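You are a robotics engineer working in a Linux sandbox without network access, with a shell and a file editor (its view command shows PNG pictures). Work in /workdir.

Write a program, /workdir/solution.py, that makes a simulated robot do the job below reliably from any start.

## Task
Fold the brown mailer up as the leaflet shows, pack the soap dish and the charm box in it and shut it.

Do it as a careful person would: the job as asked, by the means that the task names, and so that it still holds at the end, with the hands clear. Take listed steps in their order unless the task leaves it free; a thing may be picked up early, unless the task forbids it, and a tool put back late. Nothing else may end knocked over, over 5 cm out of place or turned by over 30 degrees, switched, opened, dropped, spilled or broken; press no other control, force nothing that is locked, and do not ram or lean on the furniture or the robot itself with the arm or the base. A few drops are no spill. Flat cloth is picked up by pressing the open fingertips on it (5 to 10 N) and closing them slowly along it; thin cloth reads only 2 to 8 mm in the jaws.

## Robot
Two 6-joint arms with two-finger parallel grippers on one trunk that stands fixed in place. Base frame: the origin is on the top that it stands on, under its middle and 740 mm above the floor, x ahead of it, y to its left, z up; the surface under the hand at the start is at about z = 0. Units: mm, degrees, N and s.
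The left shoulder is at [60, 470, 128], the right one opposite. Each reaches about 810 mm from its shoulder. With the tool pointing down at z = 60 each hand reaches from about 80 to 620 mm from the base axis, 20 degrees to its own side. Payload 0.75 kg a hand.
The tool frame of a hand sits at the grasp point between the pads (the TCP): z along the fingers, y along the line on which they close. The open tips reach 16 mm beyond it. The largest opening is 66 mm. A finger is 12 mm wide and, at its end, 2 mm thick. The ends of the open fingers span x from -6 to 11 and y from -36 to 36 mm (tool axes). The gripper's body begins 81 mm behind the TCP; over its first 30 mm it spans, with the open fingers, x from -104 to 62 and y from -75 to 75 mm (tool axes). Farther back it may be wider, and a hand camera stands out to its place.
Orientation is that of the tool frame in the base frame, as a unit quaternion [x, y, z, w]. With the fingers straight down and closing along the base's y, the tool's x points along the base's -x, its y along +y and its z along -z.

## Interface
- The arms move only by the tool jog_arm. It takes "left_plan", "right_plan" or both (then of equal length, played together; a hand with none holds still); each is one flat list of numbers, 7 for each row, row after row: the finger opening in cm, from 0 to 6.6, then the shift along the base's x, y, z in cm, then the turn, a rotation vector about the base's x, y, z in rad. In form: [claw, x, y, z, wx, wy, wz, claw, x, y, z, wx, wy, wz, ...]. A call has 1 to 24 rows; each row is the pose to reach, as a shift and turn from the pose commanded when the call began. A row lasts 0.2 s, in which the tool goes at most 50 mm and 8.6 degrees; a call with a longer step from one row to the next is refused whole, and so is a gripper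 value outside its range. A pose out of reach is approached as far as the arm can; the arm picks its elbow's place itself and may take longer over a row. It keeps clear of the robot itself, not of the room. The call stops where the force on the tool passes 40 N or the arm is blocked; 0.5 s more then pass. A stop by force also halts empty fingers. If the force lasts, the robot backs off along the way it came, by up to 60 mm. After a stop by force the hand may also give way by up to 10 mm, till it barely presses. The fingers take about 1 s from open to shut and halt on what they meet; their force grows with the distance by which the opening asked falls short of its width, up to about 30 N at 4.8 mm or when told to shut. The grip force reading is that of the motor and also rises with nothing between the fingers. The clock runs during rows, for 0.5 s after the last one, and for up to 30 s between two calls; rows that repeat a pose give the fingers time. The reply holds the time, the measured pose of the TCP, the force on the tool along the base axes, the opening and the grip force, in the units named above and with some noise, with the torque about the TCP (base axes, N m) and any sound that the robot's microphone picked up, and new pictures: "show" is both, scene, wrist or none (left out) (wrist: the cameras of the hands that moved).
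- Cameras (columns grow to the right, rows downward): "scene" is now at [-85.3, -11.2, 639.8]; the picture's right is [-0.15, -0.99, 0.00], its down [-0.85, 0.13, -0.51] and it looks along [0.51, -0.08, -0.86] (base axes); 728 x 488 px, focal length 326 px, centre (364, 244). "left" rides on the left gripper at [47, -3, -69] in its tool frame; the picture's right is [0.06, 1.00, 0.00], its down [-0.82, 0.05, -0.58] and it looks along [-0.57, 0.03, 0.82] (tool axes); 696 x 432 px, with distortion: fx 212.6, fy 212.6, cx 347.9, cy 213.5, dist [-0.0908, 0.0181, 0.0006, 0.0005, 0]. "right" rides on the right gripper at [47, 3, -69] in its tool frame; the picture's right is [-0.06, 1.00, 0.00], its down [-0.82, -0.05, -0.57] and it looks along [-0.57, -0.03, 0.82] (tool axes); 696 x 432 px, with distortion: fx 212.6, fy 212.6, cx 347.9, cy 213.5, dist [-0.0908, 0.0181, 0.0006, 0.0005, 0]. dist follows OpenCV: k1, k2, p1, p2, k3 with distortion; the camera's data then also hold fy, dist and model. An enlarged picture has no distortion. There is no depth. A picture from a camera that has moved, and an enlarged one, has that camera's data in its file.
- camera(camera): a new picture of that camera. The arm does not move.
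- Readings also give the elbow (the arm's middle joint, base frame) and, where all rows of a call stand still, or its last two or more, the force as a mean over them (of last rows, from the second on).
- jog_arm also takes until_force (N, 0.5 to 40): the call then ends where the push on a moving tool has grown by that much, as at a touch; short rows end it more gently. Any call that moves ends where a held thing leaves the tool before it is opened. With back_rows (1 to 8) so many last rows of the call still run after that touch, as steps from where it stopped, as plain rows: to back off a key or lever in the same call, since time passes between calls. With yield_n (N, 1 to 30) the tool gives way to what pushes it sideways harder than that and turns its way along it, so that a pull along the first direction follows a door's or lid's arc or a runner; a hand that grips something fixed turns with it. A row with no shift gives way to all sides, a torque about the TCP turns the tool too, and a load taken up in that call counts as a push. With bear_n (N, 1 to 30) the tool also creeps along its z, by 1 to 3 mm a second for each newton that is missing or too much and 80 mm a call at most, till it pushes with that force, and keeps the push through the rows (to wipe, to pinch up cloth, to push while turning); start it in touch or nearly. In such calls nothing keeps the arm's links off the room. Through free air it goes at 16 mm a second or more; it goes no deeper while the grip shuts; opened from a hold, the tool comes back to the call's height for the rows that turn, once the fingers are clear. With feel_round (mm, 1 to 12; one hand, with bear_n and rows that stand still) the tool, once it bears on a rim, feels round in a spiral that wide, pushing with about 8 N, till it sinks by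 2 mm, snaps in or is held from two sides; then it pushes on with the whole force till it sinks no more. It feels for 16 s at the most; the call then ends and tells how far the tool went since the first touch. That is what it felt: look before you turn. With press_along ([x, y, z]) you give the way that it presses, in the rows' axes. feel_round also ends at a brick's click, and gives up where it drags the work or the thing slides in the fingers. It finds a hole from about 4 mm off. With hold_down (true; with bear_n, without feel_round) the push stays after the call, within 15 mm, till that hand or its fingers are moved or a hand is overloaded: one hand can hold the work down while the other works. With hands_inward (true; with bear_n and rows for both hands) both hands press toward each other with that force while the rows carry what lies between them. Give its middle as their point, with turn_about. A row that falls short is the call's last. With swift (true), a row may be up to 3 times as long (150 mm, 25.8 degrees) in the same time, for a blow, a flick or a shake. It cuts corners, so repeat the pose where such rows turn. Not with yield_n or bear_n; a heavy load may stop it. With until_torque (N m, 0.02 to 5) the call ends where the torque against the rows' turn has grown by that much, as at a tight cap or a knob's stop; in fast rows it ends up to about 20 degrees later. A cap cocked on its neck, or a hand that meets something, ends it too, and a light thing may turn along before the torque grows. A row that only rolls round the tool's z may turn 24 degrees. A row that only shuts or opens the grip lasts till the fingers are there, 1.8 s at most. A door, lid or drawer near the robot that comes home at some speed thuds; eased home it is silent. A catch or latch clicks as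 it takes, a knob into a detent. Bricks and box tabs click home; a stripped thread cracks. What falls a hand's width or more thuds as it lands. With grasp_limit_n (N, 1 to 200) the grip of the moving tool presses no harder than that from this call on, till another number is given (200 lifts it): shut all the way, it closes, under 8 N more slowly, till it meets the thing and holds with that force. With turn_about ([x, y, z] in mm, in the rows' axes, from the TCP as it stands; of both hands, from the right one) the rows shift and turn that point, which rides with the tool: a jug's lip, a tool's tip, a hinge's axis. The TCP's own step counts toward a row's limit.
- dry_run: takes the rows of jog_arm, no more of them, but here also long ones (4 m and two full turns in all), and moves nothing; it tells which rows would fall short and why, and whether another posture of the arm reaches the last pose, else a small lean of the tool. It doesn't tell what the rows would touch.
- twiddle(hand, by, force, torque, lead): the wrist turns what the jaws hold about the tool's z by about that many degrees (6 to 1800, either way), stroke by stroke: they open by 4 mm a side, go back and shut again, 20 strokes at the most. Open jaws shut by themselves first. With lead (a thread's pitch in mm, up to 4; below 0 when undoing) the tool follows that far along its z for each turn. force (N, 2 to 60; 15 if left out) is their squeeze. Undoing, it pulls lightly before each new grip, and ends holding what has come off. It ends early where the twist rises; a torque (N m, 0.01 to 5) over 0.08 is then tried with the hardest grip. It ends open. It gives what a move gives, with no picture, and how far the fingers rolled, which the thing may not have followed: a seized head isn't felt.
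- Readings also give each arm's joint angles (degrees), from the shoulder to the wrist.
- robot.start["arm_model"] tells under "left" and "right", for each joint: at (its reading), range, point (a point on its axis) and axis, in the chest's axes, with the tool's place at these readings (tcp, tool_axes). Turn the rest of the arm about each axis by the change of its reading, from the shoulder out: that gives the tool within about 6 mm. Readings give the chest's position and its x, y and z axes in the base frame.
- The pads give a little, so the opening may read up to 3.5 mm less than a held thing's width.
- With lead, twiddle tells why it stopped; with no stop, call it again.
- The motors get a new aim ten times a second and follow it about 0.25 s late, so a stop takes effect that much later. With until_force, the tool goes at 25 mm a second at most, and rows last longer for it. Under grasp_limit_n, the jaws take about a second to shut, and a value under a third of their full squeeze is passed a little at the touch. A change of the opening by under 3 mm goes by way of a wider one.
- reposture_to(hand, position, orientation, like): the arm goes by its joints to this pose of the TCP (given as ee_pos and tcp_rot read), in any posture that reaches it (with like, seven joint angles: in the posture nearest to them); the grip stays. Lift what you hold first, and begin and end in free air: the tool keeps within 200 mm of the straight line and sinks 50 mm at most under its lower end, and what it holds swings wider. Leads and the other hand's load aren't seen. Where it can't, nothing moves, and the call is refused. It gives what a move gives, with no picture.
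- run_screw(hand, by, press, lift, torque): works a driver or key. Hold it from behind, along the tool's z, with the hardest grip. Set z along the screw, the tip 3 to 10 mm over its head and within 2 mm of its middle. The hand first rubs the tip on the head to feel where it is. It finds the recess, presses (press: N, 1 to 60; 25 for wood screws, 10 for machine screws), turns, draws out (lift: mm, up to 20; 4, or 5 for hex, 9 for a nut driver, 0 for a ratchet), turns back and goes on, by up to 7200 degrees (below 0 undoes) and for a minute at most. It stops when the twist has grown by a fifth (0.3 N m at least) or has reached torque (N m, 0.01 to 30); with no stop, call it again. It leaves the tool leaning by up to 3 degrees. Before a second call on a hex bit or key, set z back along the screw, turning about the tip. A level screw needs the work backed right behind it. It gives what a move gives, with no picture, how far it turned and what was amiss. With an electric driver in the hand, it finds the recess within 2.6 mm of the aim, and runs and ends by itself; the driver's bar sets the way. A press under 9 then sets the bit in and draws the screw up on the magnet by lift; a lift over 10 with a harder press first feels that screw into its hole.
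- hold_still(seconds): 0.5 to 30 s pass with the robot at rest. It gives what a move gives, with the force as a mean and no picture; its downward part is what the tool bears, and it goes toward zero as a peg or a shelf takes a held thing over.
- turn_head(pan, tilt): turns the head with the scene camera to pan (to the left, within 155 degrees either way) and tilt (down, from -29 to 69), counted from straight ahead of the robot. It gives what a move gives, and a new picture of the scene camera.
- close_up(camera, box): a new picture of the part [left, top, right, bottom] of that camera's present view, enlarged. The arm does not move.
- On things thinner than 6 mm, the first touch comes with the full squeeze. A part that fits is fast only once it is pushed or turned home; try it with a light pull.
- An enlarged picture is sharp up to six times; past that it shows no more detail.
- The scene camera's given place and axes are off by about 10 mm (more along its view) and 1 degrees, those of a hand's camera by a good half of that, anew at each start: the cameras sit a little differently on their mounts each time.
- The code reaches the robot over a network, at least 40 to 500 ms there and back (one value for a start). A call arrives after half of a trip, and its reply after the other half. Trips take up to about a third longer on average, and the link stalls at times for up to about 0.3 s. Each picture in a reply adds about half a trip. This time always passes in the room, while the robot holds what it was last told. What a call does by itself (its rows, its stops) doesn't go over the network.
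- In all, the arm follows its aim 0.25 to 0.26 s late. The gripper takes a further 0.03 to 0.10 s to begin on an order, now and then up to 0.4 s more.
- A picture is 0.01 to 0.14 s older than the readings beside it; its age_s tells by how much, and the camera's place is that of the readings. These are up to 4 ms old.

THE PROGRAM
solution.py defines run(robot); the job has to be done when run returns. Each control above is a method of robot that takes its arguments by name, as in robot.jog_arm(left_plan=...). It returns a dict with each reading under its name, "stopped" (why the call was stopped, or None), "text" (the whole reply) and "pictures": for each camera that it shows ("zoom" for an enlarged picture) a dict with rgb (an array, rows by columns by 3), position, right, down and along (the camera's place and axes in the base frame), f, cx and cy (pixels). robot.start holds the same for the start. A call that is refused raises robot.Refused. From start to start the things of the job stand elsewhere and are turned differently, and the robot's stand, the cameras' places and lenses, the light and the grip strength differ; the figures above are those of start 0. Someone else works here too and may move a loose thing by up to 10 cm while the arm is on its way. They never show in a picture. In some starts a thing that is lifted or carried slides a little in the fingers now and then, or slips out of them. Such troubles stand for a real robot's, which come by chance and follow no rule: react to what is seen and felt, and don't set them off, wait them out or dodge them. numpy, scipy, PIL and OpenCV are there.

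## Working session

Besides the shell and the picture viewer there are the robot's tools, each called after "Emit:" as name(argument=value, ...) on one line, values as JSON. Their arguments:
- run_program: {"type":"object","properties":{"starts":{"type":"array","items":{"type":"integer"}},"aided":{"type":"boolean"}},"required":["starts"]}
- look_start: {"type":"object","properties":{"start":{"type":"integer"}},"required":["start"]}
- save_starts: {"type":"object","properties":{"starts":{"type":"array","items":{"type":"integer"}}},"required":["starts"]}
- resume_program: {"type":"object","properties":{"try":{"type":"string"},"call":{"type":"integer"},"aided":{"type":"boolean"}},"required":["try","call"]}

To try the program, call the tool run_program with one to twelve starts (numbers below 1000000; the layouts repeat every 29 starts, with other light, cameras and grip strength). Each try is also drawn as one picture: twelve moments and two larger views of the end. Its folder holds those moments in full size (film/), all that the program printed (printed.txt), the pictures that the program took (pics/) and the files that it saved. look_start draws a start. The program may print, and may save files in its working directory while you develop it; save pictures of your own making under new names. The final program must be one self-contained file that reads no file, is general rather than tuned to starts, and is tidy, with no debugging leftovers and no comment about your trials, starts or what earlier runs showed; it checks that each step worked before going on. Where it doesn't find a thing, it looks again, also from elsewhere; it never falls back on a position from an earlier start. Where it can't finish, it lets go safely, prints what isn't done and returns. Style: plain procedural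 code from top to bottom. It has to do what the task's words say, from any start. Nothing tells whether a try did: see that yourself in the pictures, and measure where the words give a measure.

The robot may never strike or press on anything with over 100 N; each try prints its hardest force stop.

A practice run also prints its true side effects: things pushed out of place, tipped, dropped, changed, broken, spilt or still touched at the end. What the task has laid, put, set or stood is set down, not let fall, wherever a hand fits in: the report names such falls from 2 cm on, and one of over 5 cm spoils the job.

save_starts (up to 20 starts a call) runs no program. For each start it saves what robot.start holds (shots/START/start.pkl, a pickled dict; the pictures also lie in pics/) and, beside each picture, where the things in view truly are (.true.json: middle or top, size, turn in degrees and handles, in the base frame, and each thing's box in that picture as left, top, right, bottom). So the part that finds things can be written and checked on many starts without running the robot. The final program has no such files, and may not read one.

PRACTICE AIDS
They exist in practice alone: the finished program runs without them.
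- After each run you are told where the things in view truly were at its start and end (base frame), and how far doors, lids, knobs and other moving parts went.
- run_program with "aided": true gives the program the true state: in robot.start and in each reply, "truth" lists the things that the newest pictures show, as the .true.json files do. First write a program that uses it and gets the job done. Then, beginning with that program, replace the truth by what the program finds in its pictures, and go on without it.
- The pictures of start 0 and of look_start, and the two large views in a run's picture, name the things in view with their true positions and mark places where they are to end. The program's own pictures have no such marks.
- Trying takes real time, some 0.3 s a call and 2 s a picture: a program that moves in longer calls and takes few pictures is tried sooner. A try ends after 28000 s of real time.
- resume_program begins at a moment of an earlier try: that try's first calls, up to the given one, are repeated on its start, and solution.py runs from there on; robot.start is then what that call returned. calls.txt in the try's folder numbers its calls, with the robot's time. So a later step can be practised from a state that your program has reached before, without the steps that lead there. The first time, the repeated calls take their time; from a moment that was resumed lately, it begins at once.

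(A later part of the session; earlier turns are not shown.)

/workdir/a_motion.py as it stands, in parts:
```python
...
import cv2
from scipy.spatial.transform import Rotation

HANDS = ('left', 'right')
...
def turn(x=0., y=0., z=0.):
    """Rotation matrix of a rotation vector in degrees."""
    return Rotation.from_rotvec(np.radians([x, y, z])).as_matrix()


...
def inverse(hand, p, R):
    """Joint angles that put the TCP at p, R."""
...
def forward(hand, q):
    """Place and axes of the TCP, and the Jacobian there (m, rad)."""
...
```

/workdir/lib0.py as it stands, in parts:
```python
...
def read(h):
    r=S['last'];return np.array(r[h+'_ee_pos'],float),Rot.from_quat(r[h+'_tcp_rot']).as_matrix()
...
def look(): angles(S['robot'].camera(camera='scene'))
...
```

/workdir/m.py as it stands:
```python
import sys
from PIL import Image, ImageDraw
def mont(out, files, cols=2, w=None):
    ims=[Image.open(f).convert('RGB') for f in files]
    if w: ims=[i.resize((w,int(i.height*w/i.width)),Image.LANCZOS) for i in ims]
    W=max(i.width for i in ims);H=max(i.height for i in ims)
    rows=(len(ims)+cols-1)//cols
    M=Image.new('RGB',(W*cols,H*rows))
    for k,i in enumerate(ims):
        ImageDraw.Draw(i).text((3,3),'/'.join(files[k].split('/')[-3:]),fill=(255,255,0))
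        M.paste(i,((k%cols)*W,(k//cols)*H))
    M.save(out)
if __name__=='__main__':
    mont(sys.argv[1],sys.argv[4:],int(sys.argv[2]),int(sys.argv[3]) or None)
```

```bash
cd /workdir; ls runs/027_start28 runs/027_start28/pics | grep -v json | tr '\n' ' '; f=$(ls runs/027_start28/pics/*_left.png | sed -n '2,13p'); python3 m.py v/a.png 3 600 $f
```

```text
runs/027_start28: calls.txt data.pkl film film.png pics printed.txt solution.py  runs/027_start28/pics: 000_left.png 000_right.png 000_scene.png 002_left.png 003_right.png 006_left.png 007_right.png 009_left.png 010_right.png 013_left.png 014_right.png 016_left.png 017_right.png 020_left.png 021_right.png 023_left.png 024_right.png 027_left.png 028_right.png 030_left.png 031_right.png 034_left.png 035_right.png 039_left.png 040_right.png 042_left.png 043_right.png 046_left.png 047_right.png 050_left.png 051_right.png 
```

View /workdir/v/a.png

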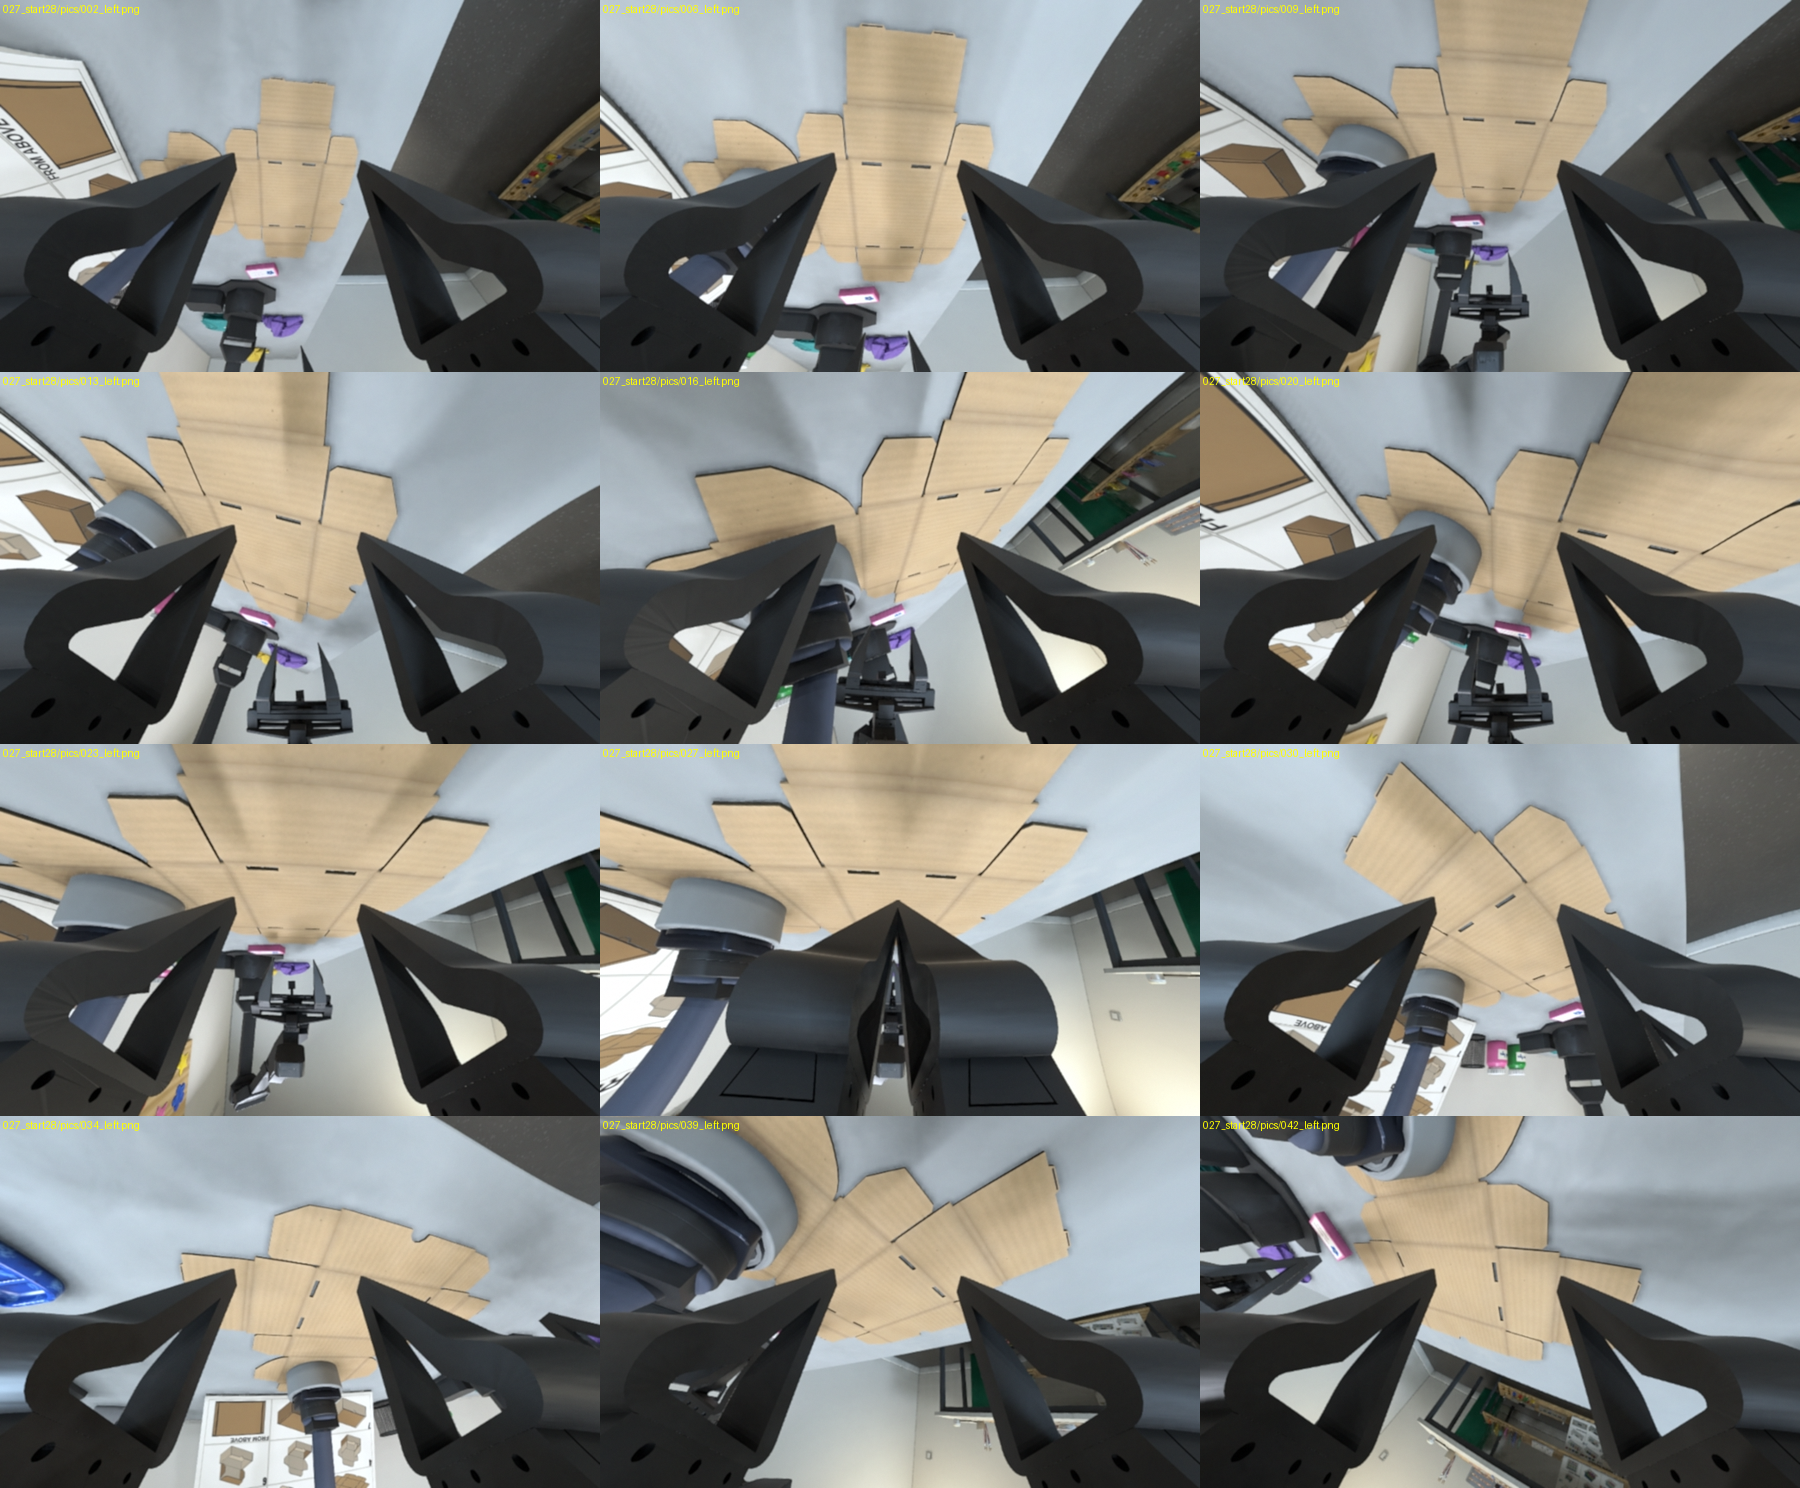

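```bash
cd /workdir; cat > b_vision.py <<'EOF'
# ---------------------------------------------------------------- pictures

CARD = 3.
EAR = [(85., 60.), (134., 60.), (138., 63.), (138., 98.), (113., 111.5), (85., 114.)]
SIDE = [(85., 57.), (147., 57.), (147., 54.), (154., 54.), (154., 51.), (211.5, 51.), (211.5, 40.), (214.5, 39.),
        (214.5, 20.), (211.5, 19.)]
LID = [(85., 116.), (77.5, 116.), (77.5, 118.5), (86., 119.5), (97.4, 126.), (110., 138.7), (127.5, 164.5),
       (127.5, 201.), (77.5, 217.5), (77.5, 224.5), (72.5, 224.5), (72.5, 257.5), (70., 267.5), (62.5, 275.),
       (52.5, 277.5), (0., 277.5)]
HALF = ([(0., -105.), (6., -106.5), (9.5, -110.), (11., -116.), (85., -116.)] + [(x, -y) for x, y in EAR[::-1] + SIDE]
        + SIDE[::-1] + EAR + LID)
SLOT = np.array([(79.5, 17.7), (84.3, 17.7), (84.3, 41.7), (79.5, 41.7)])


def blank_field():
    """Signed distance to the flat blank's outline (negative inside), at two cells a mm, 400 mm about its floor."""
    mask = np.zeros((1600, 1600), np.uint8)
    shapes = [(np.array(HALF + [(-x, y) for x, y in HALF[::-1]]), 1)]
    shapes += [(SLOT * [a, b], 0) for a in (1, -1) for b in (1, -1)]
    for shape, value in shapes:
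        cv2.fillPoly(mask, [np.int32((shape + 400) * 32)], value, shift=4)
    return (cv2.distanceTransform(1 - mask, cv2.DIST_L2, 5) - cv2.distanceTransform(mask, cv2.DIST_L2, 5)) / 2 + .25


FIELD = blank_field()


def off_outline(points):
    return map_coordinates(FIELD, (points[..., ::-1].T + 400) * 2, order=1, mode='nearest').T


def view_of(picture):
    """Place and axes (right, down, along) that a picture's camera is said to have."""
    axes = np.array([picture['right'], picture['down'], picture['along']], float).T
    return np.array(picture['position'], float), Rotation.from_matrix(axes).as_matrix()


def lens(picture):
    K = np.array([[picture['f'], 0, picture['cx']], [0, picture.get('fy', picture['f']), picture['cy']], [0, 0, 1.]])
    return K, np.array(picture.get('dist', np.zeros(5)), float)


def rays(picture, pixels):
    """Directions, in the camera's axes, in which pixels look."""
    flat = cv2.undistortPoints(np.array(pixels, float).reshape(-1, 1, 2) + PIXEL, *lens(picture)).reshape(-1, 2)
    return np.c_[flat, np.ones(len(flat))]


def project(picture, view, points):
    local = (np.reshape(points, (-1, 3)) - view[0]) @ view[1]
    local[:, 2] = np.maximum(local[:, 2], 1.)
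    return cv2.projectPoints(local, np.zeros(3), np.zeros(3), *lens(picture))[0].reshape(-1, 2) - PIXEL


def on_level(view, directions, z):
    """Where rays meet the level plane at height z."""
    d = directions @ view[1].T
    return view[0] + d * ((z - view[0][2]) / np.minimum(d[:, 2], -.02))[:, None]


def card_mask(rgb):
    """Pixels of the colour of brown card."""
    r, g, b = np.moveaxis(cv2.GaussianBlur(rgb.astype(np.float32), (0, 0), .8), 2, 0)
    return (r - b > .17 * r) & (r > 70) & (g - b > .35 * (r - b)) & (g - b < .8 * (r - b))


def card_edges(rgb):
    """Points on the edges of brown card, to a part of a pixel, but none along the robot's dark parts."""
    warm = cv2.GaussianBlur(rgb[..., 0].astype(np.float32) - rgb[..., 2], (0, 0), .9)
    gx, gy = cv2.Scharr(warm, cv2.CV_32F, 1, 0) / 32, cv2.Scharr(warm, cv2.CV_32F, 0, 1) / 32
    size = np.hypot(gx, gy)
    dark = cv2.morphologyEx(np.uint8(rgb.max(2) < 85), cv2.MORPH_OPEN, np.ones((7, 7)))
    v, u = np.nonzero((size > 5) & (cv2.dilate(dark, np.ones((9, 9))) == 0))
    at, inward = np.c_[u, v], np.c_[gx[v, u], gy[v, u]] / size[v, u, None]

    def sample(image, k):
        return map_coordinates(image, (at + k * inward).T[::-1], order=1)
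    before, peak, after = sample(size, -1), size[v, u], sample(size, 1)
    card = np.float32(card_mask(rgb))
    keep = (peak >= before) & (peak > after) & (sample(card, 2.5) > .9) & (sample(card, -2.5) < .6)
    shift = (after - before) / np.maximum(4 * peak - 2 * before - 2 * after, 1e-6)
    return (at + shift[:, None] * inward)[keep]


def to_mailer(points, pose):
    """Base-frame points in the frame of a mailer that lies at pose (x, y, yaw)."""
    return (points - [pose[0], pose[1], 0.]) @ turn(z=pose[2])


def nudged(view, change):
    """A camera's view shifted (mm) and turned (degrees) along its own axes."""
    return view[0] + view[1] @ change[:3], view[1] @ turn(*change[3:6])


def outline_misses(directions, view, pose):
    """How far the edge points are seen from the blank's outline, as angles in thousandths."""
    points = on_level(view, directions, CARD)
    reach = np.linalg.norm(points - view[0], axis=1)
    return 1000 * off_outline(to_mailer(points, pose)[:, :2]) / reach * np.sqrt(np.minimum(view[0][2] / reach * 1.5, 1))


def robust_fit(misses, start, spread, scales):
    """Least squares that ignores misses far over the scale, with a prior of this spread about zero."""
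    x = np.array(start, float)
    for scale in scales:
        for _ in range(4):
            r = misses(x)
            J = np.array([misses(x + .02 * s * e) - r for s, e in zip(spread, np.eye(len(x)))]).T / .02
            w = 1 / (1 + (r / scale) ** 2) ** 2 / scale ** 2 / 4
            H = (J.T * w) @ J + np.eye(len(x))
            x -= spread * np.linalg.solve(H, (J.T * w) @ r + x / spread)
    return x
EOF
sed -i 's/^from scipy.spatial.transform import Rotation/from scipy.ndimage import map_coordinates\nfrom scipy.spatial.transform import Rotation/' a_motion.py
sed -i 's/^CARD = 3./PIXEL = 0.\nCARD = 3./' b_vision.py
cat > lib.py <<'EOF'
import glob,pickle,json,sys
for f in sorted(glob.glob('/workdir/[a-d]_*.py')): exec(compile(open(f).read(),f,'exec'))
from PIL import Image
np.set_printoptions(precision=2,suppress=True,linewidth=200)
def load(f):
    d=json.load(open(f[:-4]+'.json'));d['rgb']=np.array(Image.open(f).convert('RGB'));return d
def draw_outline(pic,view,pose,pts=None,k=1):
    im=cv2.resize(pic['rgb'],None,fx=k,fy=k,interpolation=cv2.INTER_CUBIC).copy()
    P=np.array(HALF+[(-x,y) for x,y in HALF[::-1]]);P=np.vstack([np.linspace(a,b,6) for a,b in zip(P,np.roll(P,-1,0))])
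    W=np.c_[P,np.full(len(P),3.)]@turn(z=pose[2]).T+[pose[0],pose[1],0]
    uv=project(pic,view,W);ok=((W-view[0])@view[1][:,2]>20)&(np.abs(uv).max(1)<2000)
    for a,b,o in zip(uv,np.roll(uv,-1,0),ok&np.roll(ok,-1)):
        if o: cv2.line(im,tuple(np.int32(((a+.5)*k-.5)*16)),tuple(np.int32(((b+.5)*k-.5)*16)),(0,0,255),1,cv2.LINE_AA,4)
    if pts is not None:
        for u,v in pts: im[int(round((v+.5)*k-.5)),int(round((u+.5)*k-.5))]=(255,0,0)
    return im
def grid(ims,cols,out='/workdir/v/a.png'):
    H=max(i.shape[0] for i in ims);W=max(i.shape[1] for i in ims)
    M=np.zeros((H*((len(ims)+cols-1)//cols),W*cols,3),np.uint8)
    for k,i in enumerate(ims): M[k//cols*H:k//cols*H+i.shape[0],k%cols*W:k%cols*W+i.shape[1]]=i
    Image.fromarray(M).save(out)
EOF
cat > t1.py <<'EOF'
from lib import *
import time
out={}
for run in sys.argv[1:]:
  data,c,yaw,start=pickle.load(open(f'runs/{run}/data.pkl','rb'));pose=(c[0],c[1],yaw)
  ims=[];res=[];prev={}
  for h,r,a,way in data:
    pic=r['pictures'][h];e=card_edges(pic['rgb']);d=rays(pic,e);v=view_of(pic)
    x0=prev.get(h,np.zeros(6))
    P=to_mailer(on_level(nudged(v,x0),d,3),pose);ok=off_outline(P[:,:2])<50;d=d[ok];e=e[ok]
    best=None
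    for s0 in (x0,np.zeros(6)):
      x=robust_fit(lambda x:outline_misses(d,nudged(v,x),pose),s0,np.array([15,15,15,3,3,3.]),(100,50,25,12,6,3))
      m=outline_misses(d,nudged(v,x),pose);sc=np.mean(abs(m)<5)
      if best is None or sc>best[0]: best=sc,x,m
    sc,x,m=best;prev[h]=x
    print(h,len(d),'in %.2f'%sc,'med %.1f'%np.median(abs(m)),x)
    res.append((h,r,a,way,d[abs(m)<15],nudged(v,x)))
    if h=='left':ims.append(draw_outline(pic,nudged(v,x),pose,e))
  pickle.dump((res,pose),open(f'v/{run}.pkl','wb'))
grid([ims[i] for i in (0,1,4,6,9,11)],2)
EOF
time python3 t1.py 027_start16 027_start28
```

```text
left 416 in 0.88 med 1.7 [ 8.68  0.53 -2.99  1.91  1.44 -2.59]
right 413 in 0.92 med 1.5 [ 3.24 -0.87  4.19 -0.92 -1.38  2.77]
left 632 in 0.78 med 2.2 [ 7.97 -0.67 -2.9   1.88  1.56 -2.36]
right 564 in 0.85 med 1.8 [ 5.48 -1.8   4.69 -1.03 -1.8   3.  ]
left 781 in 0.57 med 3.4 [ 7.24 -0.53 -3.18  1.59  0.68 -2.63]
right 472 in 0.88 med 1.6 [ 4.2  -0.57  3.8  -0.99 -2.42  2.87]
left 606 in 0.61 med 2.8 [ 5.58  1.7  -4.42  1.56  0.83 -3.07]
right 732 in 0.73 med 2.1 [ 4.84 -1.76  4.11 -1.31 -2.69  2.48]
left 813 in 0.56 med 3.3 [12.06 -3.61 -1.56  1.05  2.1  -1.32]
right 843 in 0.71 med 2.1 [ 4.89 -0.63  2.12  0.08 -1.65  3.64]
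left 594 in 0.58 med 3.2 [ 6.56 -0.26 -3.48  1.68  0.94 -2.71]
right 766 in 0.63 med 4.1 [ 3.2   1.    6.56 -0.82 -1.73  2.4 ]
left 1280 in 0.50 med 5.1 [ 5.27  1.73 -1.6   1.15  0.08 -3.22]
right 1261 in 0.66 med 2.8 [ 1.89 -1.29  2.79 -0.46 -3.06  2.67]
left 1146 in 0.55 med 4.4 [ 3.74  1.96 -1.45  1.24  0.38 -3.09]
right 1183 in 0.67 med 2.5 [ 1.68 -0.66  2.81 -0.19 -2.99  2.71]
left 548 in 0.69 med 2.8 [ 2.38 -0.65 -4.51  0.92  0.32 -3.28]
right 360 in 0.76 med 2.4 [ 5.44 -0.27  5.77 -0.85 -3.13  2.11]
left 481 in 0.76 med 2.2 [-0.61 -0.74 -3.57 -0.3  -0.01 -3.63]
right 365 in 0.84 med 1.8 [ 4.59  2.05  4.9   0.09 -3.27  2.13]
left 633 in 0.53 med 4.6 [15.    4.37  0.94  1.33  1.63 -1.81]
right 454 in 0.83 med 2.0 [ 3.23 -0.66  2.74  0.16 -1.44  3.44]
left 562 in 0.76 med 2.4 [ 7.88  8.82  1.75  1.3   2.91 -1.  ]
right 476 in 0.82 med 1.7 [ 1.3   0.44  4.13  0.22 -1.3   3.53]
left 547 in 0.82 med 2.0 [ 8.4  -0.39 -2.61  1.82  1.27 -2.46]
right 425 in 0.94 med 1.2 [ 4.38 -2.23  5.57 -1.06 -1.86  3.06]
left 627 in 0.78 med 2.0 [ 8.07 -0.48 -2.96  1.86  1.53 -2.34]
right 558 in 0.83 med 1.7 [ 5.24 -1.72  4.93 -1.03 -1.77  3.02]
left 833 in 0.91 med 2.1 [-8.75  4.9   1.15 -1.05  3.11 -0.33]
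right 729 in 0.79 med 2.2 [-2.2  -3.81 -1.86 -0.29  2.5  -0.26]
left 1348 in 0.69 med 3.4 [-8.62  4.36  2.26 -1.15  2.63  0.06]
right 1086 in 0.77 med 2.3 [-1.31 -4.27 -0.95 -0.32  2.27 -0.09]
left 1223 in 0.65 med 3.7 [-8.07  2.47  2.58 -0.86  2.    0.39]
right 1017 in 0.80 med 2.5 [-0.14 -3.61  0.79 -0.64  1.78  0.03]
left 1291 in 0.60 med 3.8 [-5.8  -2.35  3.13  0.74  3.06  0.31]
right 1003 in 0.67 med 2.1 [ 0.65 -2.2  -0.4  -0.82  1.96 -0.38]
left 1327 in 0.58 med 3.5 [-14.64   6.24   0.02  -2.26  -0.46  -1.48]
right 1063 in 0.66 med 3.0 [-2.   -4.2   1.02  0.21  0.95  0.14]
left 1219 in 0.52 med 4.5 [-6.5   3.51  3.21  0.94  1.79 -0.28]
right 1098 in 0.63 med 3.1 [-2.27 -1.06 -1.34 -0.34  2.79  0.22]
left 1423 in 0.56 med 4.1 [-6.93 -1.67  0.03  0.52  1.72  0.62]
right 1567 in 0.67 med 2.6 [-0.8  -2.65  3.18 -1.15  1.43  0.1 ]
left 1389 in 0.56 med 4.0 [-6.51 -1.45  0.26  0.57  1.72  0.63]
right 1494 in 0.63 med 3.4 [-1.51 -1.91  3.25 -0.73  1.51  0.17]
left 1089 in 0.54 med 4.5 [-3.17  6.8   3.74  2.45  3.12  0.77]
right 1011 in 0.59 med 3.9 [ 3.87 -1.04  0.4  -0.45  0.38 -1.43]
left 1042 in 0.64 med 3.6 [ 5.06  7.46  0.96  3.71  1.14 -0.85]
right 976 in 0.70 med 2.9 [-1.53 -1.   -1.33 -0.56  1.31 -0.83]
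left 1293 in 0.40 med 6.7 [-6.89 -0.38 -4.54 -0.87 -2.27 -2.69]
right 1026 in 0.68 med 3.6 [-4.69 -0.97  0.19  0.78  2.08  0.43]
left 1104 in 0.58 med 4.0 [-7.23 -6.42 -7.75 -0.27 -1.2  -1.78]
right 904 in 0.67 med 3.2 [-0.12  0.11  0.15  1.2   1.42 -0.04]
left 679 in 0.75 med 1.8 [-6.59  2.8   2.07 -1.32  2.04  0.23]
right 674 in 0.84 med 1.8 [-1.34 -5.03  1.48 -0.57  2.15 -0.04]
left 1313 in 0.71 med 3.2 [-8.7   4.21  2.34 -1.19  2.64  0.02]
right 1071 in 0.78 med 2.3 [-1.25 -4.34 -0.82 -0.33  2.26 -0.1 ]
real	0m4.129s
user	0m4.080s
sys	0m0.153s
```

View /workdir/v/a.png

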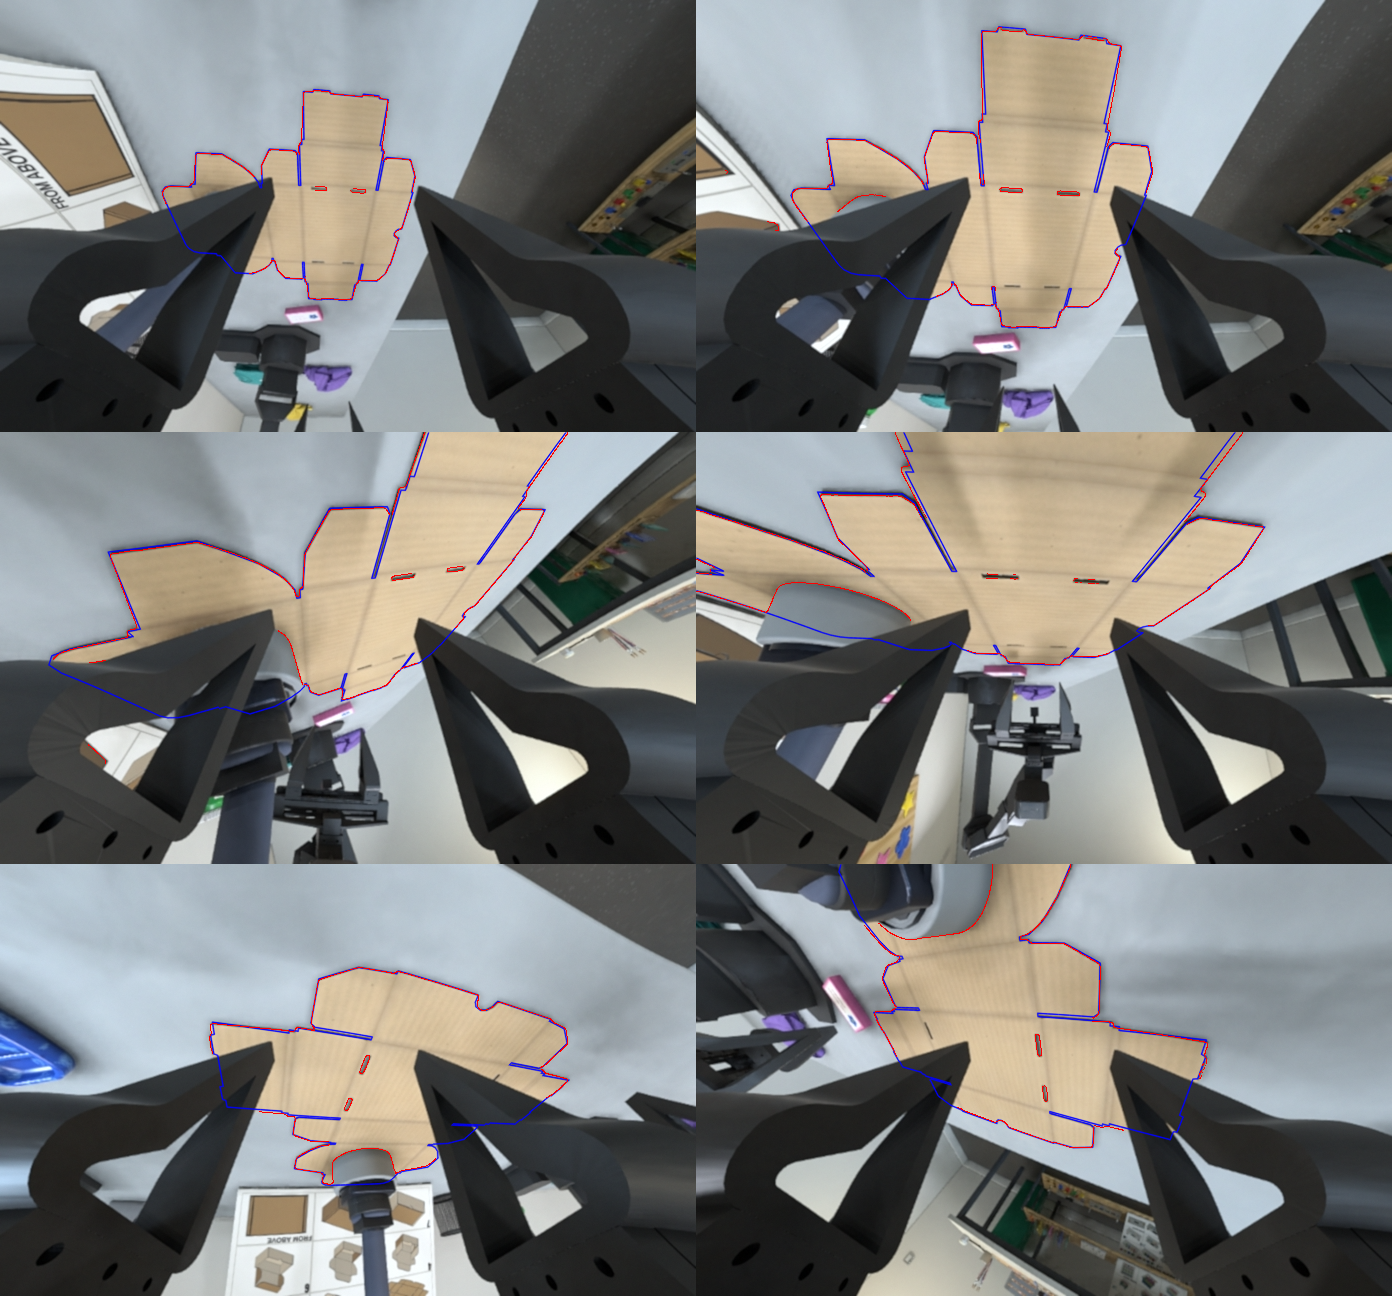

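```bash
cd /workdir; cat > t2.py <<'EOF'
from lib import *
k=5;im=np.full((410*k,230*k,3),255,np.uint8)
def px(p): return np.c_[(p[:,0]+5)*k,(285-p[:,1])*k]
for g in range(-120,290,10):
    cv2.line(im,(0,(285-g)*k),(230*k,(285-g)*k),(225,225,225),1);cv2.putText(im,str(g),(0,(285-g)*k),0,.4,(0,0,0))
for g in range(0,225,10):
    cv2.line(im,((g+5)*k,0),((g+5)*k,410*k),(225,225,225),1)
    for yy in (10,900,1420,2040):cv2.putText(im,str(g),((g+5)*k,yy),0,.4,(0,0,0))
cv2.polylines(im,[np.int32(px(np.array(HALF)))],False,(0,0,255));cv2.polylines(im,[np.int32(px(SLOT))],True,(0,0,255))
for run in ('027_start16','027_start28'):
    res,pose=pickle.load(open(f'v/{run}.pkl','rb'))
    for h,r,a,way,d,v in res:
        pic=r['pictures'][h];d=rays(pic,card_edges(pic['rgb']))
        W=on_level(v,d,3);P=to_mailer(W,pose);ok=(np.linalg.norm(W-v[0],axis=1)<260)&(abs(off_outline(P[:,:2]))<8);P=P[ok];P[:,0]=abs(P[:,0])
        for u,w in np.int32(px(P)):
            if 0<=u<im.shape[1] and 0<=w<im.shape[0]: im[w,u]=(255,0,0)
grid([im[:1025],im[1025:]],2)
Image.fromarray(im[780:]).save('v/a.png');Image.fromarray(im[:900,:750]).save('v/b.png')
EOF
python3 t2.py
```

```text
(no output)
```

View /workdir/v/a.png

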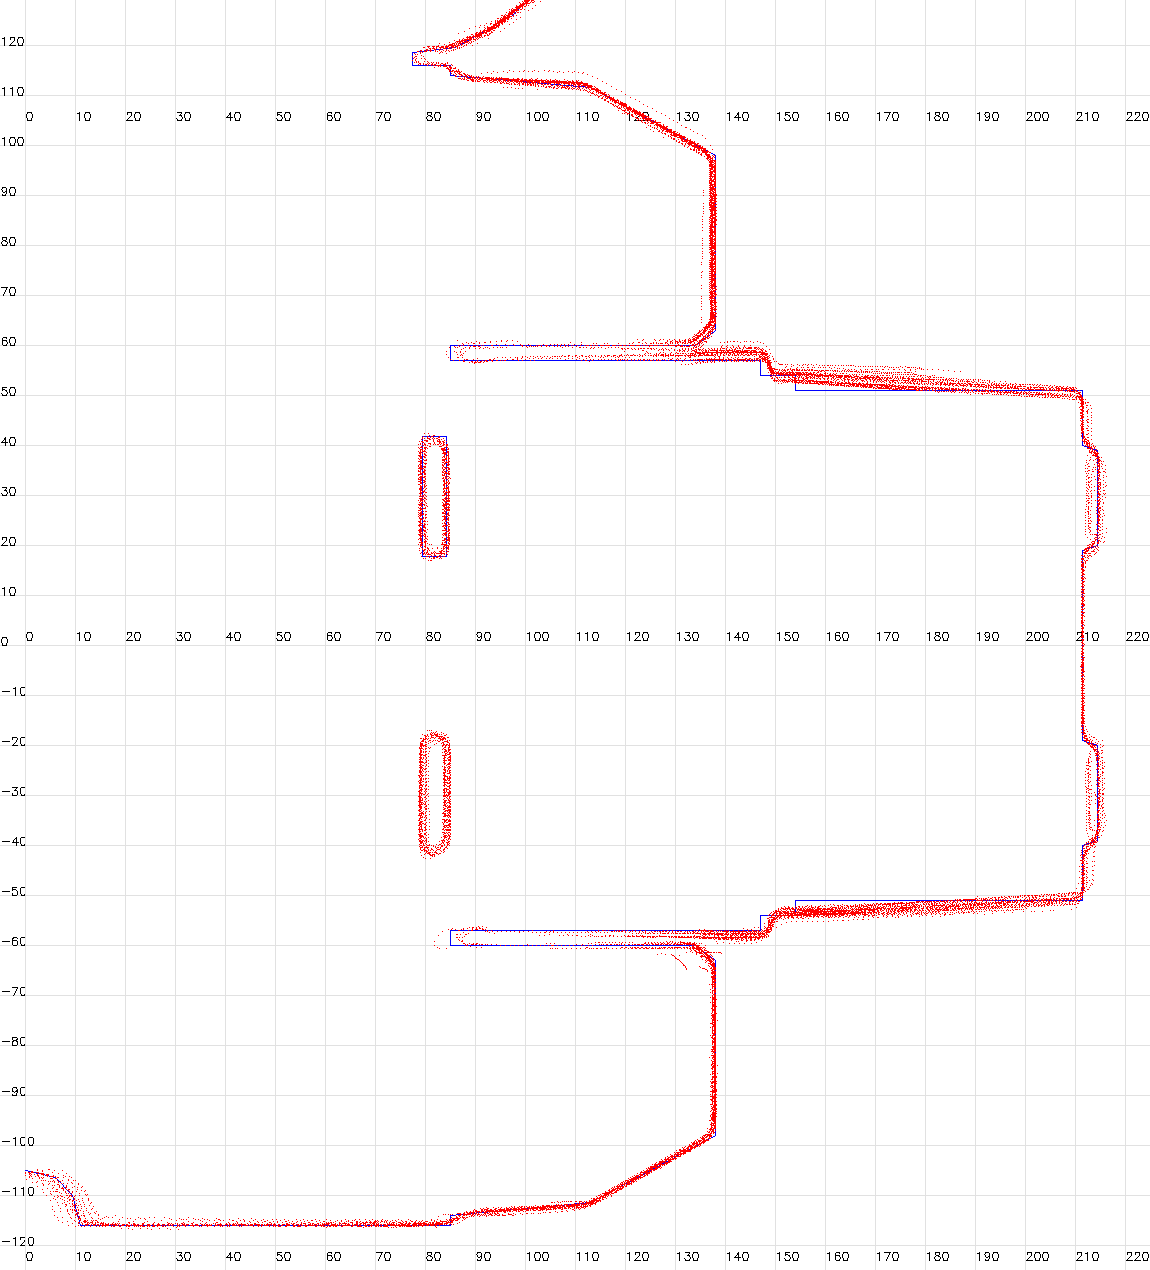

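View /workdir/v/b.png

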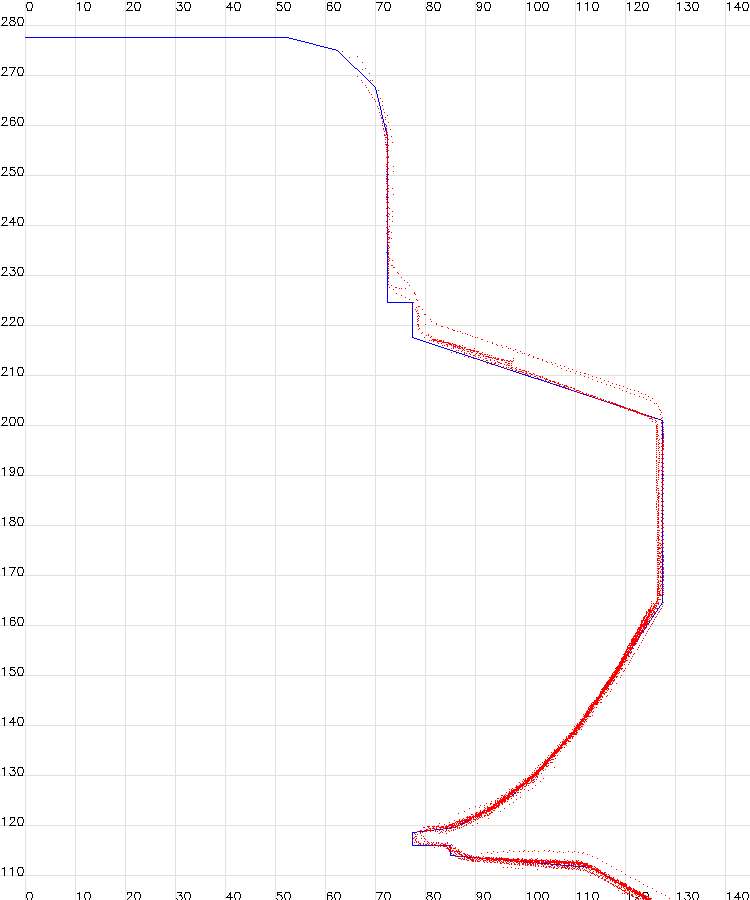

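```bash
cd /workdir; python3 - <<'EOF'
s=open('b_vision.py').read()
a=s.index('EAR = ');b=s.index('HALF = ')
s=s[:a]+'''EAR = [(85., 60.), (133., 60.), (137.6, 64.5), (137.6, 98.3), (112.5, 111.8), (87., 113.6)]
SIDE = [(85., 58.2), (148.3, 58.2), (149.3, 53.8), (211.5, 50.4), (211.5, 40.5), (214.6, 38.5), (214.6, 20.8),
        (211.5, 18.8)]
LID = [(85., 116.), (78., 116.), (78., 118.7), (86., 119.8), (93.5, 123.5), (102., 130.3), (110., 139.), (119., 151.5),
       (127., 164.8), (127., 201.), (78., 218.), (78., 224.5), (72.5, 227.), (72.5, 257.5), (70., 267.5),
       (62.5, 275.), (52.5, 277.5), (0., 277.5)]
'''+s[b:]
s=s.replace("[(79.5, 17.7), (84.3, 17.7), (84.3, 41.7), (79.5, 41.7)]","[(79.5, 17.9), (84.3, 17.9), (84.3, 41.5), (79.5, 41.5)]")
open('b_vision.py','w').write(s)
EOF
python3 t1.py 027_start16 027_start28 | awk '{print $4,$6}' | tr '\n' ';'
cat > t3.py <<'EOF'
from lib import *
from scipy.optimize import least_squares
def mountof(h,r):
    p,R=np.array(r[h+'_ee_pos']),Rotation.from_quat(r[h+'_tcp_rot']).as_matrix();v=view_of(r['pictures'][h])
    return p,R,R.T@(v[0]-p),R.T@v[1]
for run in sys.argv[1:]:
  res,pose=pickle.load(open(f'v/{run}.pkl','rb'))
  for hand in HANDS:
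    D=[]
    for h,r,a,way,d,v in res:
        if h!=hand: continue
        p,R,mp,mR=mountof(h,r);q=inverse(h,p,R);D.append((q,mp,mR,d[::3],v,way))
    def view(x,k):
        q,mp,mR,d,v,way=D[k]
        p,R,J=forward(hand,q+x[:6]+x[15:21]*way)
        return nudged((p+R@mp,R@mR),x[6:12]),p,R
    def miss(x):
        return np.concatenate([outline_misses(D[k][3],view(x,k)[0],pose+x[12:15]) for k in range(len(D))])
    for name,sp in(('offs',[2]*6+[4,4,4,.6,.6,.6]+[2,2,.6]+[1e-4]*6),('offs+way',[2]*6+[4,4,4,.6,.6,.6]+[2,2,.6]+[.3]*6)):
        sp=np.array(sp,float)
        def m0(x):
            o=[]
            for k in range(len(D)):
                v=view(x,k)[0];dp=x[12:15];Rz=turn(z=dp[2]);c=np.array([pose[0],pose[1],0]);t=D[k][4];t=(Rz@(t[0]-c)+c+[dp[0],dp[1],0],Rz@t[1])
                o+=[*(v[0]-t[0]),*np.degrees(Rotation.from_matrix(v[1].T@t[1]).as_rotvec())*2]
            return np.r_[o,x/sp]
        x=least_squares(m0,np.zeros(len(sp))).x
        x=robust_fit(miss,x,sp,(10,5,3,3))
        print(run,hand,name,'med',np.median(abs(miss(x))).round(2),'dq',x[:6],'mount',x[6:12],'pose',x[12:15],x[15:])
        E=[]
        for k in range(len(D)):
            v,p,R=view(x,k);y=robust_fit(lambda y:outline_misses(D[k][3],nudged(v,y),pose+x[12:15]),np.zeros(6),np.array([5,5,5,1.5,1.5,1.5]),(10,5,3))
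            v2=nudged(v,y);tip=p+16*R[:,2];E.append(v2[0]+v2[1]@v[1].T@(tip-v[0])-tip)
        print(np.array(E).T.round(1))
EOF
python3 t3.py 027_start16 027_start28
```

```text
0.99 1.3;0.94 1.2;0.98 1.5;0.96 1.3;0.75 2.1;0.91 1.2;0.80 2.0;0.89 2.1;0.79 2.1;0.83 1.6;0.68 2.2;0.90 2.1;0.80 2.2;0.85 2.3;0.61 2.9;0.67 2.4;0.76 2.4;0.74 2.4;0.89 1.9;0.87 2.0;0.70 3.0;0.86 1.8;0.95 1.9;0.85 1.6;0.89 1.6;0.98 0.9;0.97 1.5;0.92 1.3;0.98 1.5;0.88 1.6;0.73 2.5;0.83 1.6;0.77 2.6;0.88 1.9;0.69 2.7;0.89 2.0;0.74 2.7;0.85 2.4;0.63 3.4;0.74 2.1;0.71 3.1;0.80 2.1;0.64 3.4;0.78 2.4;0.70 2.6;0.75 2.5;0.72 2.7;0.81 2.1;0.58 3.5;0.89 2.4;0.72 3.1;0.90 2.3;0.79 1.6;0.92 1.6;0.73 2.5;0.89 1.7;Traceback (most recent call last):
  File "/workdir/t3.py", line 12, in <module>
    p,R,mp,mR=mountof(h,r);q=inverse(h,p,R);D.append((q,mp,mR,d[::3],v,way))
              ~~~~~~~^^^^^
  File "/workdir/t3.py", line 4, in mountof
    p,R=np.array(r[h+'_ee_pos']),Rotation.from_quat(r[h+'_tcp_rot']).as_matrix();v=view_of(r['pictures'][h])
                 ~^^^^^^^^^^^^^
KeyError: 'left_ee_pos'
```

```bash
cd /workdir; python3 - <<'EOF'
s=open('t3.py').read()
s=s.replace("  for hand in HANDS:\n","  start=pickle.load(open(f'runs/{run}/data.pkl','rb'))[3]\n  for hand in HANDS:\n    _,_,mp,mR=mountof(hand,start);print(mp)\n")
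s=s.replace("p,R,mp,mR=mountof(h,r);","w=view_of(r['pictures'][h]);R=w[1]@mR.T;p=w[0]-R@mp;")
open('t3.py','w').write(s)
EOF
python3 t3.py 027_start16 027_start28; python3 -c "
import pickle
d=pickle.load(open('runs/027_start28/data.pkl','rb'))[0][0][1];print(d.keys(),d['text'])"
```

```text
[ 47.54  -3.42 -69.41]
027_start16 left offs med 2.02 dq [ 1.25 -0.17  0.59  0.63  1.42 -2.36] mount [ 3.37  2.98 -0.37 -0.08  0.48 -0.77] pose [3.45 4.79 1.45] [ 0.  0. -0.  0. -0. -0.]
[[-0.6 -0.5 -0.2  0.4 -0.6 -0.8 -0.1 -0.5 -0.1  0.2 -0.  -0.4  0.4 -0.5]
 [-0.2  0.  -0.2  0.2  0.2 -0.5 -0.1 -0.4  0.2 -0.2  0.6  0.  -0.3 -0.1]
 [ 1.5  0.4  0.6  0.4 -0.2 -0.4  0.3  0.3  0.7  0.5  0.4  0.8 -0.2  0.6]]
027_start16 left offs+way med 1.86 dq [ 1.26 -0.24  0.66  0.61  1.42 -2.44] mount [ 3.41  2.93 -0.44 -0.09  0.47 -0.67] pose [3.44 5.17 1.48] [ 0.03  0.03 -0.01  0.01 -0.04  0.  ]
[[-0.3 -0.3 -0.2  0.3 -0.5 -1.  -0.1 -0.4 -0.3  0.   0.1 -0.4  0.3 -0.3]
 [-0.3 -0.  -0.3  0.3  0.3 -0.6 -0.2 -0.4  0.2 -0.1  0.5 -0.1 -0.4 -0. ]
 [ 1.2  0.3  0.3  0.4 -0.2 -0.3  0.3  0.3  0.7  0.5  0.1  0.5 -0.1  0.7]]
[ 46.75   3.98 -68.72]
027_start16 right offs med 2.22 dq [ 0.58 -0.34  0.3   0.85 -0.77  3.95] mount [-1.33 -1.02  5.24 -0.01  0.54 -1.08] pose [-4.45  3.13  1.08] [ 0.  0. -0.  0.  0.  0.]
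[[ 1.1 -0.1  0.9  0.6 -0.1 -0.2  0.4  0.5  0.4  0.7 -0.1 -0.1  0.5 -0.1]
 [-0.6 -0.6 -0.6 -0.7 -0.2  0.5 -0.  -0.   0.1 -0.3 -0.2 -0.1 -1.  -0.4]
 [ 1.4  0.5  0.6  0.1  0.7  0.2 -0.2  0.2  0.2  0.2  0.4  0.3  0.1  0.5]]
027_start16 right offs+way med 2.19 dq [ 0.58 -0.47  0.52  0.89 -0.82  3.77] mount [-1.06 -1.13  4.71 -0.05  0.39 -0.99] pose [-4.87  2.16  1.06] [ 0.02  0.02 -0.07  0.05 -0.09  0.06]
[[ 1.3  0.1  1.1  0.7 -0.  -0.4  0.6  0.6  0.2  0.3  0.   0.2  0.6  0. ]
 [-0.6 -0.6 -0.5 -0.6 -0.2  1.1  0.1  0.1  0.4 -0.2 -0.1 -0.2 -0.5 -0.2]
 [ 1.1  0.3  0.4  0.3  0.8  0.6 -0.3  0.1  0.5  0.5  0.1 -0.   0.3  0.8]]
[ 47.45  -2.67 -69.19]
027_start28 left offs med 3.2 dq [-0.82 -0.18  0.31  1.95 -2.54 -1.9 ] mount [ 0.99 -1.84 -2.37  0.45  0.27 -1.06] pose [ 7.87  2.69 -0.2 ] [ 0.  0. -0.  0. -0. -0.]
[[-1.4 -0.9 -0.5  1.1 -1.2 -0.5 -0.5 -0.1 -0.3  0.3 -0.4 -1.   0.5 -0.4]
 [-0.5 -0.5 -0.4  0.2 -0.4 -0.5 -0.8 -0.9  0.4 -0.1  0.6  0.1  0.2 -0.6]
 [ 2.6  1.   1.2  0.1 -0.2  0.9  0.3  0.3  1.4  1.   1.1  2.1  0.3  0.8]]
027_start28 left offs+way med 2.83 dq [-0.83 -0.4   0.55  1.97 -2.54 -2.15] mount [ 1.32 -1.97 -2.75  0.41  0.23 -0.83] pose [ 8.06  4.21 -0.18] [ 0.08  0.05 -0.06  0.03 -0.1   0.09]
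[[-0.8 -0.3 -0.4  1.3 -0.8 -0.8 -0.2  0.1 -0.5  0.2  0.2 -0.7  0.3  0.2]
 [-0.5 -0.4 -0.5  0.2 -0.6 -0.9 -0.6 -0.8  0.5  0.3  0.5 -0.  -0.1 -0.4]
 [ 1.8  0.6  0.6  0.3 -0.   1.1  0.1  0.1  1.6  1.   0.3  1.6  0.4  0.9]]
[ 46.39   2.21 -68.6 ]
027_start28 right offs med 2.6 dq [ 0.63 -0.46 -0.02  0.91  0.66 -0.2 ] mount [-0.35 -5.46  1.73 -0.2   1.34 -0.52] pose [-7.2   0.42  0.37] [ 0.  0. -0.  0.  0. -0.]
[[ 0.7  0.4  0.   0.5 -0.3  0.2  0.1 -0.  -0.5  0.2  0.7  0.2 -0.1  0.5]
 [-0.1 -0.4  0.4 -1.   1.   0.4  0.3  0.1 -0.9 -0.9 -0.5 -0.6  0.  -0.4]
 [ 1.6  0.4  0.2 -1.1  0.8  0.9 -0.   0.   0.   0.7  0.9  0.7 -1.2  0.1]]
027_start28 right offs+way med 2.72 dq [ 0.49 -0.5   0.07  0.85  0.61 -0.3 ] mount [-0.44 -5.16  1.75 -0.22  1.27 -0.46] pose [-5.73 -0.18  0.26] [ 0.05  0.01 -0.02  0.09 -0.04  0.06]
[[ 1.   0.8  0.2  0.6  0.1  0.2  0.2  0.1 -0.4  0.4  0.8  0.2 -0.2  0.7]
 [-0.7 -0.6  0.2 -1.1  0.7  0.3  0.3  0.1 -0.7 -0.6 -0.5 -0.4  0.1 -0.6]
 [ 1.6  0.5  0.2 -0.9  0.7  1.  -0.  -0.   0.3  1.   0.8  0.8 -0.9  0.4]]
dict_keys(['stopped', 'text', 'taken', 'pictures']) taken
```

```bash
cd /workdir; cat > t4.py <<'EOF'
from lib import *
M={('027_start16','left'):[3.37,2.98,-0.37,-0.08,0.48,-0.77],('027_start16','right'):[-1.33,-1.02,5.24,-0.01,0.54,-1.08],('027_start28','left'):[0.99,-1.84,-2.37,0.45,0.27,-1.06],('027_start28','right'):[-0.35,-5.46,1.73,-0.2,1.34,-0.52]}
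ims=[]
for (run,h),x in M.items():
    data,c,yaw,r=pickle.load(open(f'runs/{run}/data.pkl','rb'))
    p,R=np.array(r[h+'_ee_pos']),Rotation.from_quat(r[h+'_tcp_rot']).as_matrix();v=view_of(r['pictures'][h]);v=(R.T@(v[0]-p),R.T@v[1]);v=nudged(v,np.array(x))
    pics=[d[1]['pictures'][h] for d in data if d[0]==h]
    for k,g in((1,33),(7,0)):
        pic=pics[k];K=5;u0,v0,w=(255,165,180) if g else (320,165,60)
        im=cv2.resize(pic['rgb'][v0:v0+50,u0:u0+w],None,fx=K,fy=K,interpolation=cv2.INTER_CUBIC);im=np.uint8(255*(im/255)**.6)
        for P in[(a,b*(g+t),16) for a in(6,-6) for b in(1,-1) for t in(0,2)]:
            u=(project(pic,v,np.array(P,float))[0]-[u0,v0]+.5)*K-.5;cv2.circle(im,tuple(np.int32(u)),2,(255,0,0),-1)
        ims.append(im)
grid([np.hstack(ims[i:i+2]) for i in range(0,8,2)],1)
EOF
python3 t4.py
```

```text
(no output)
```

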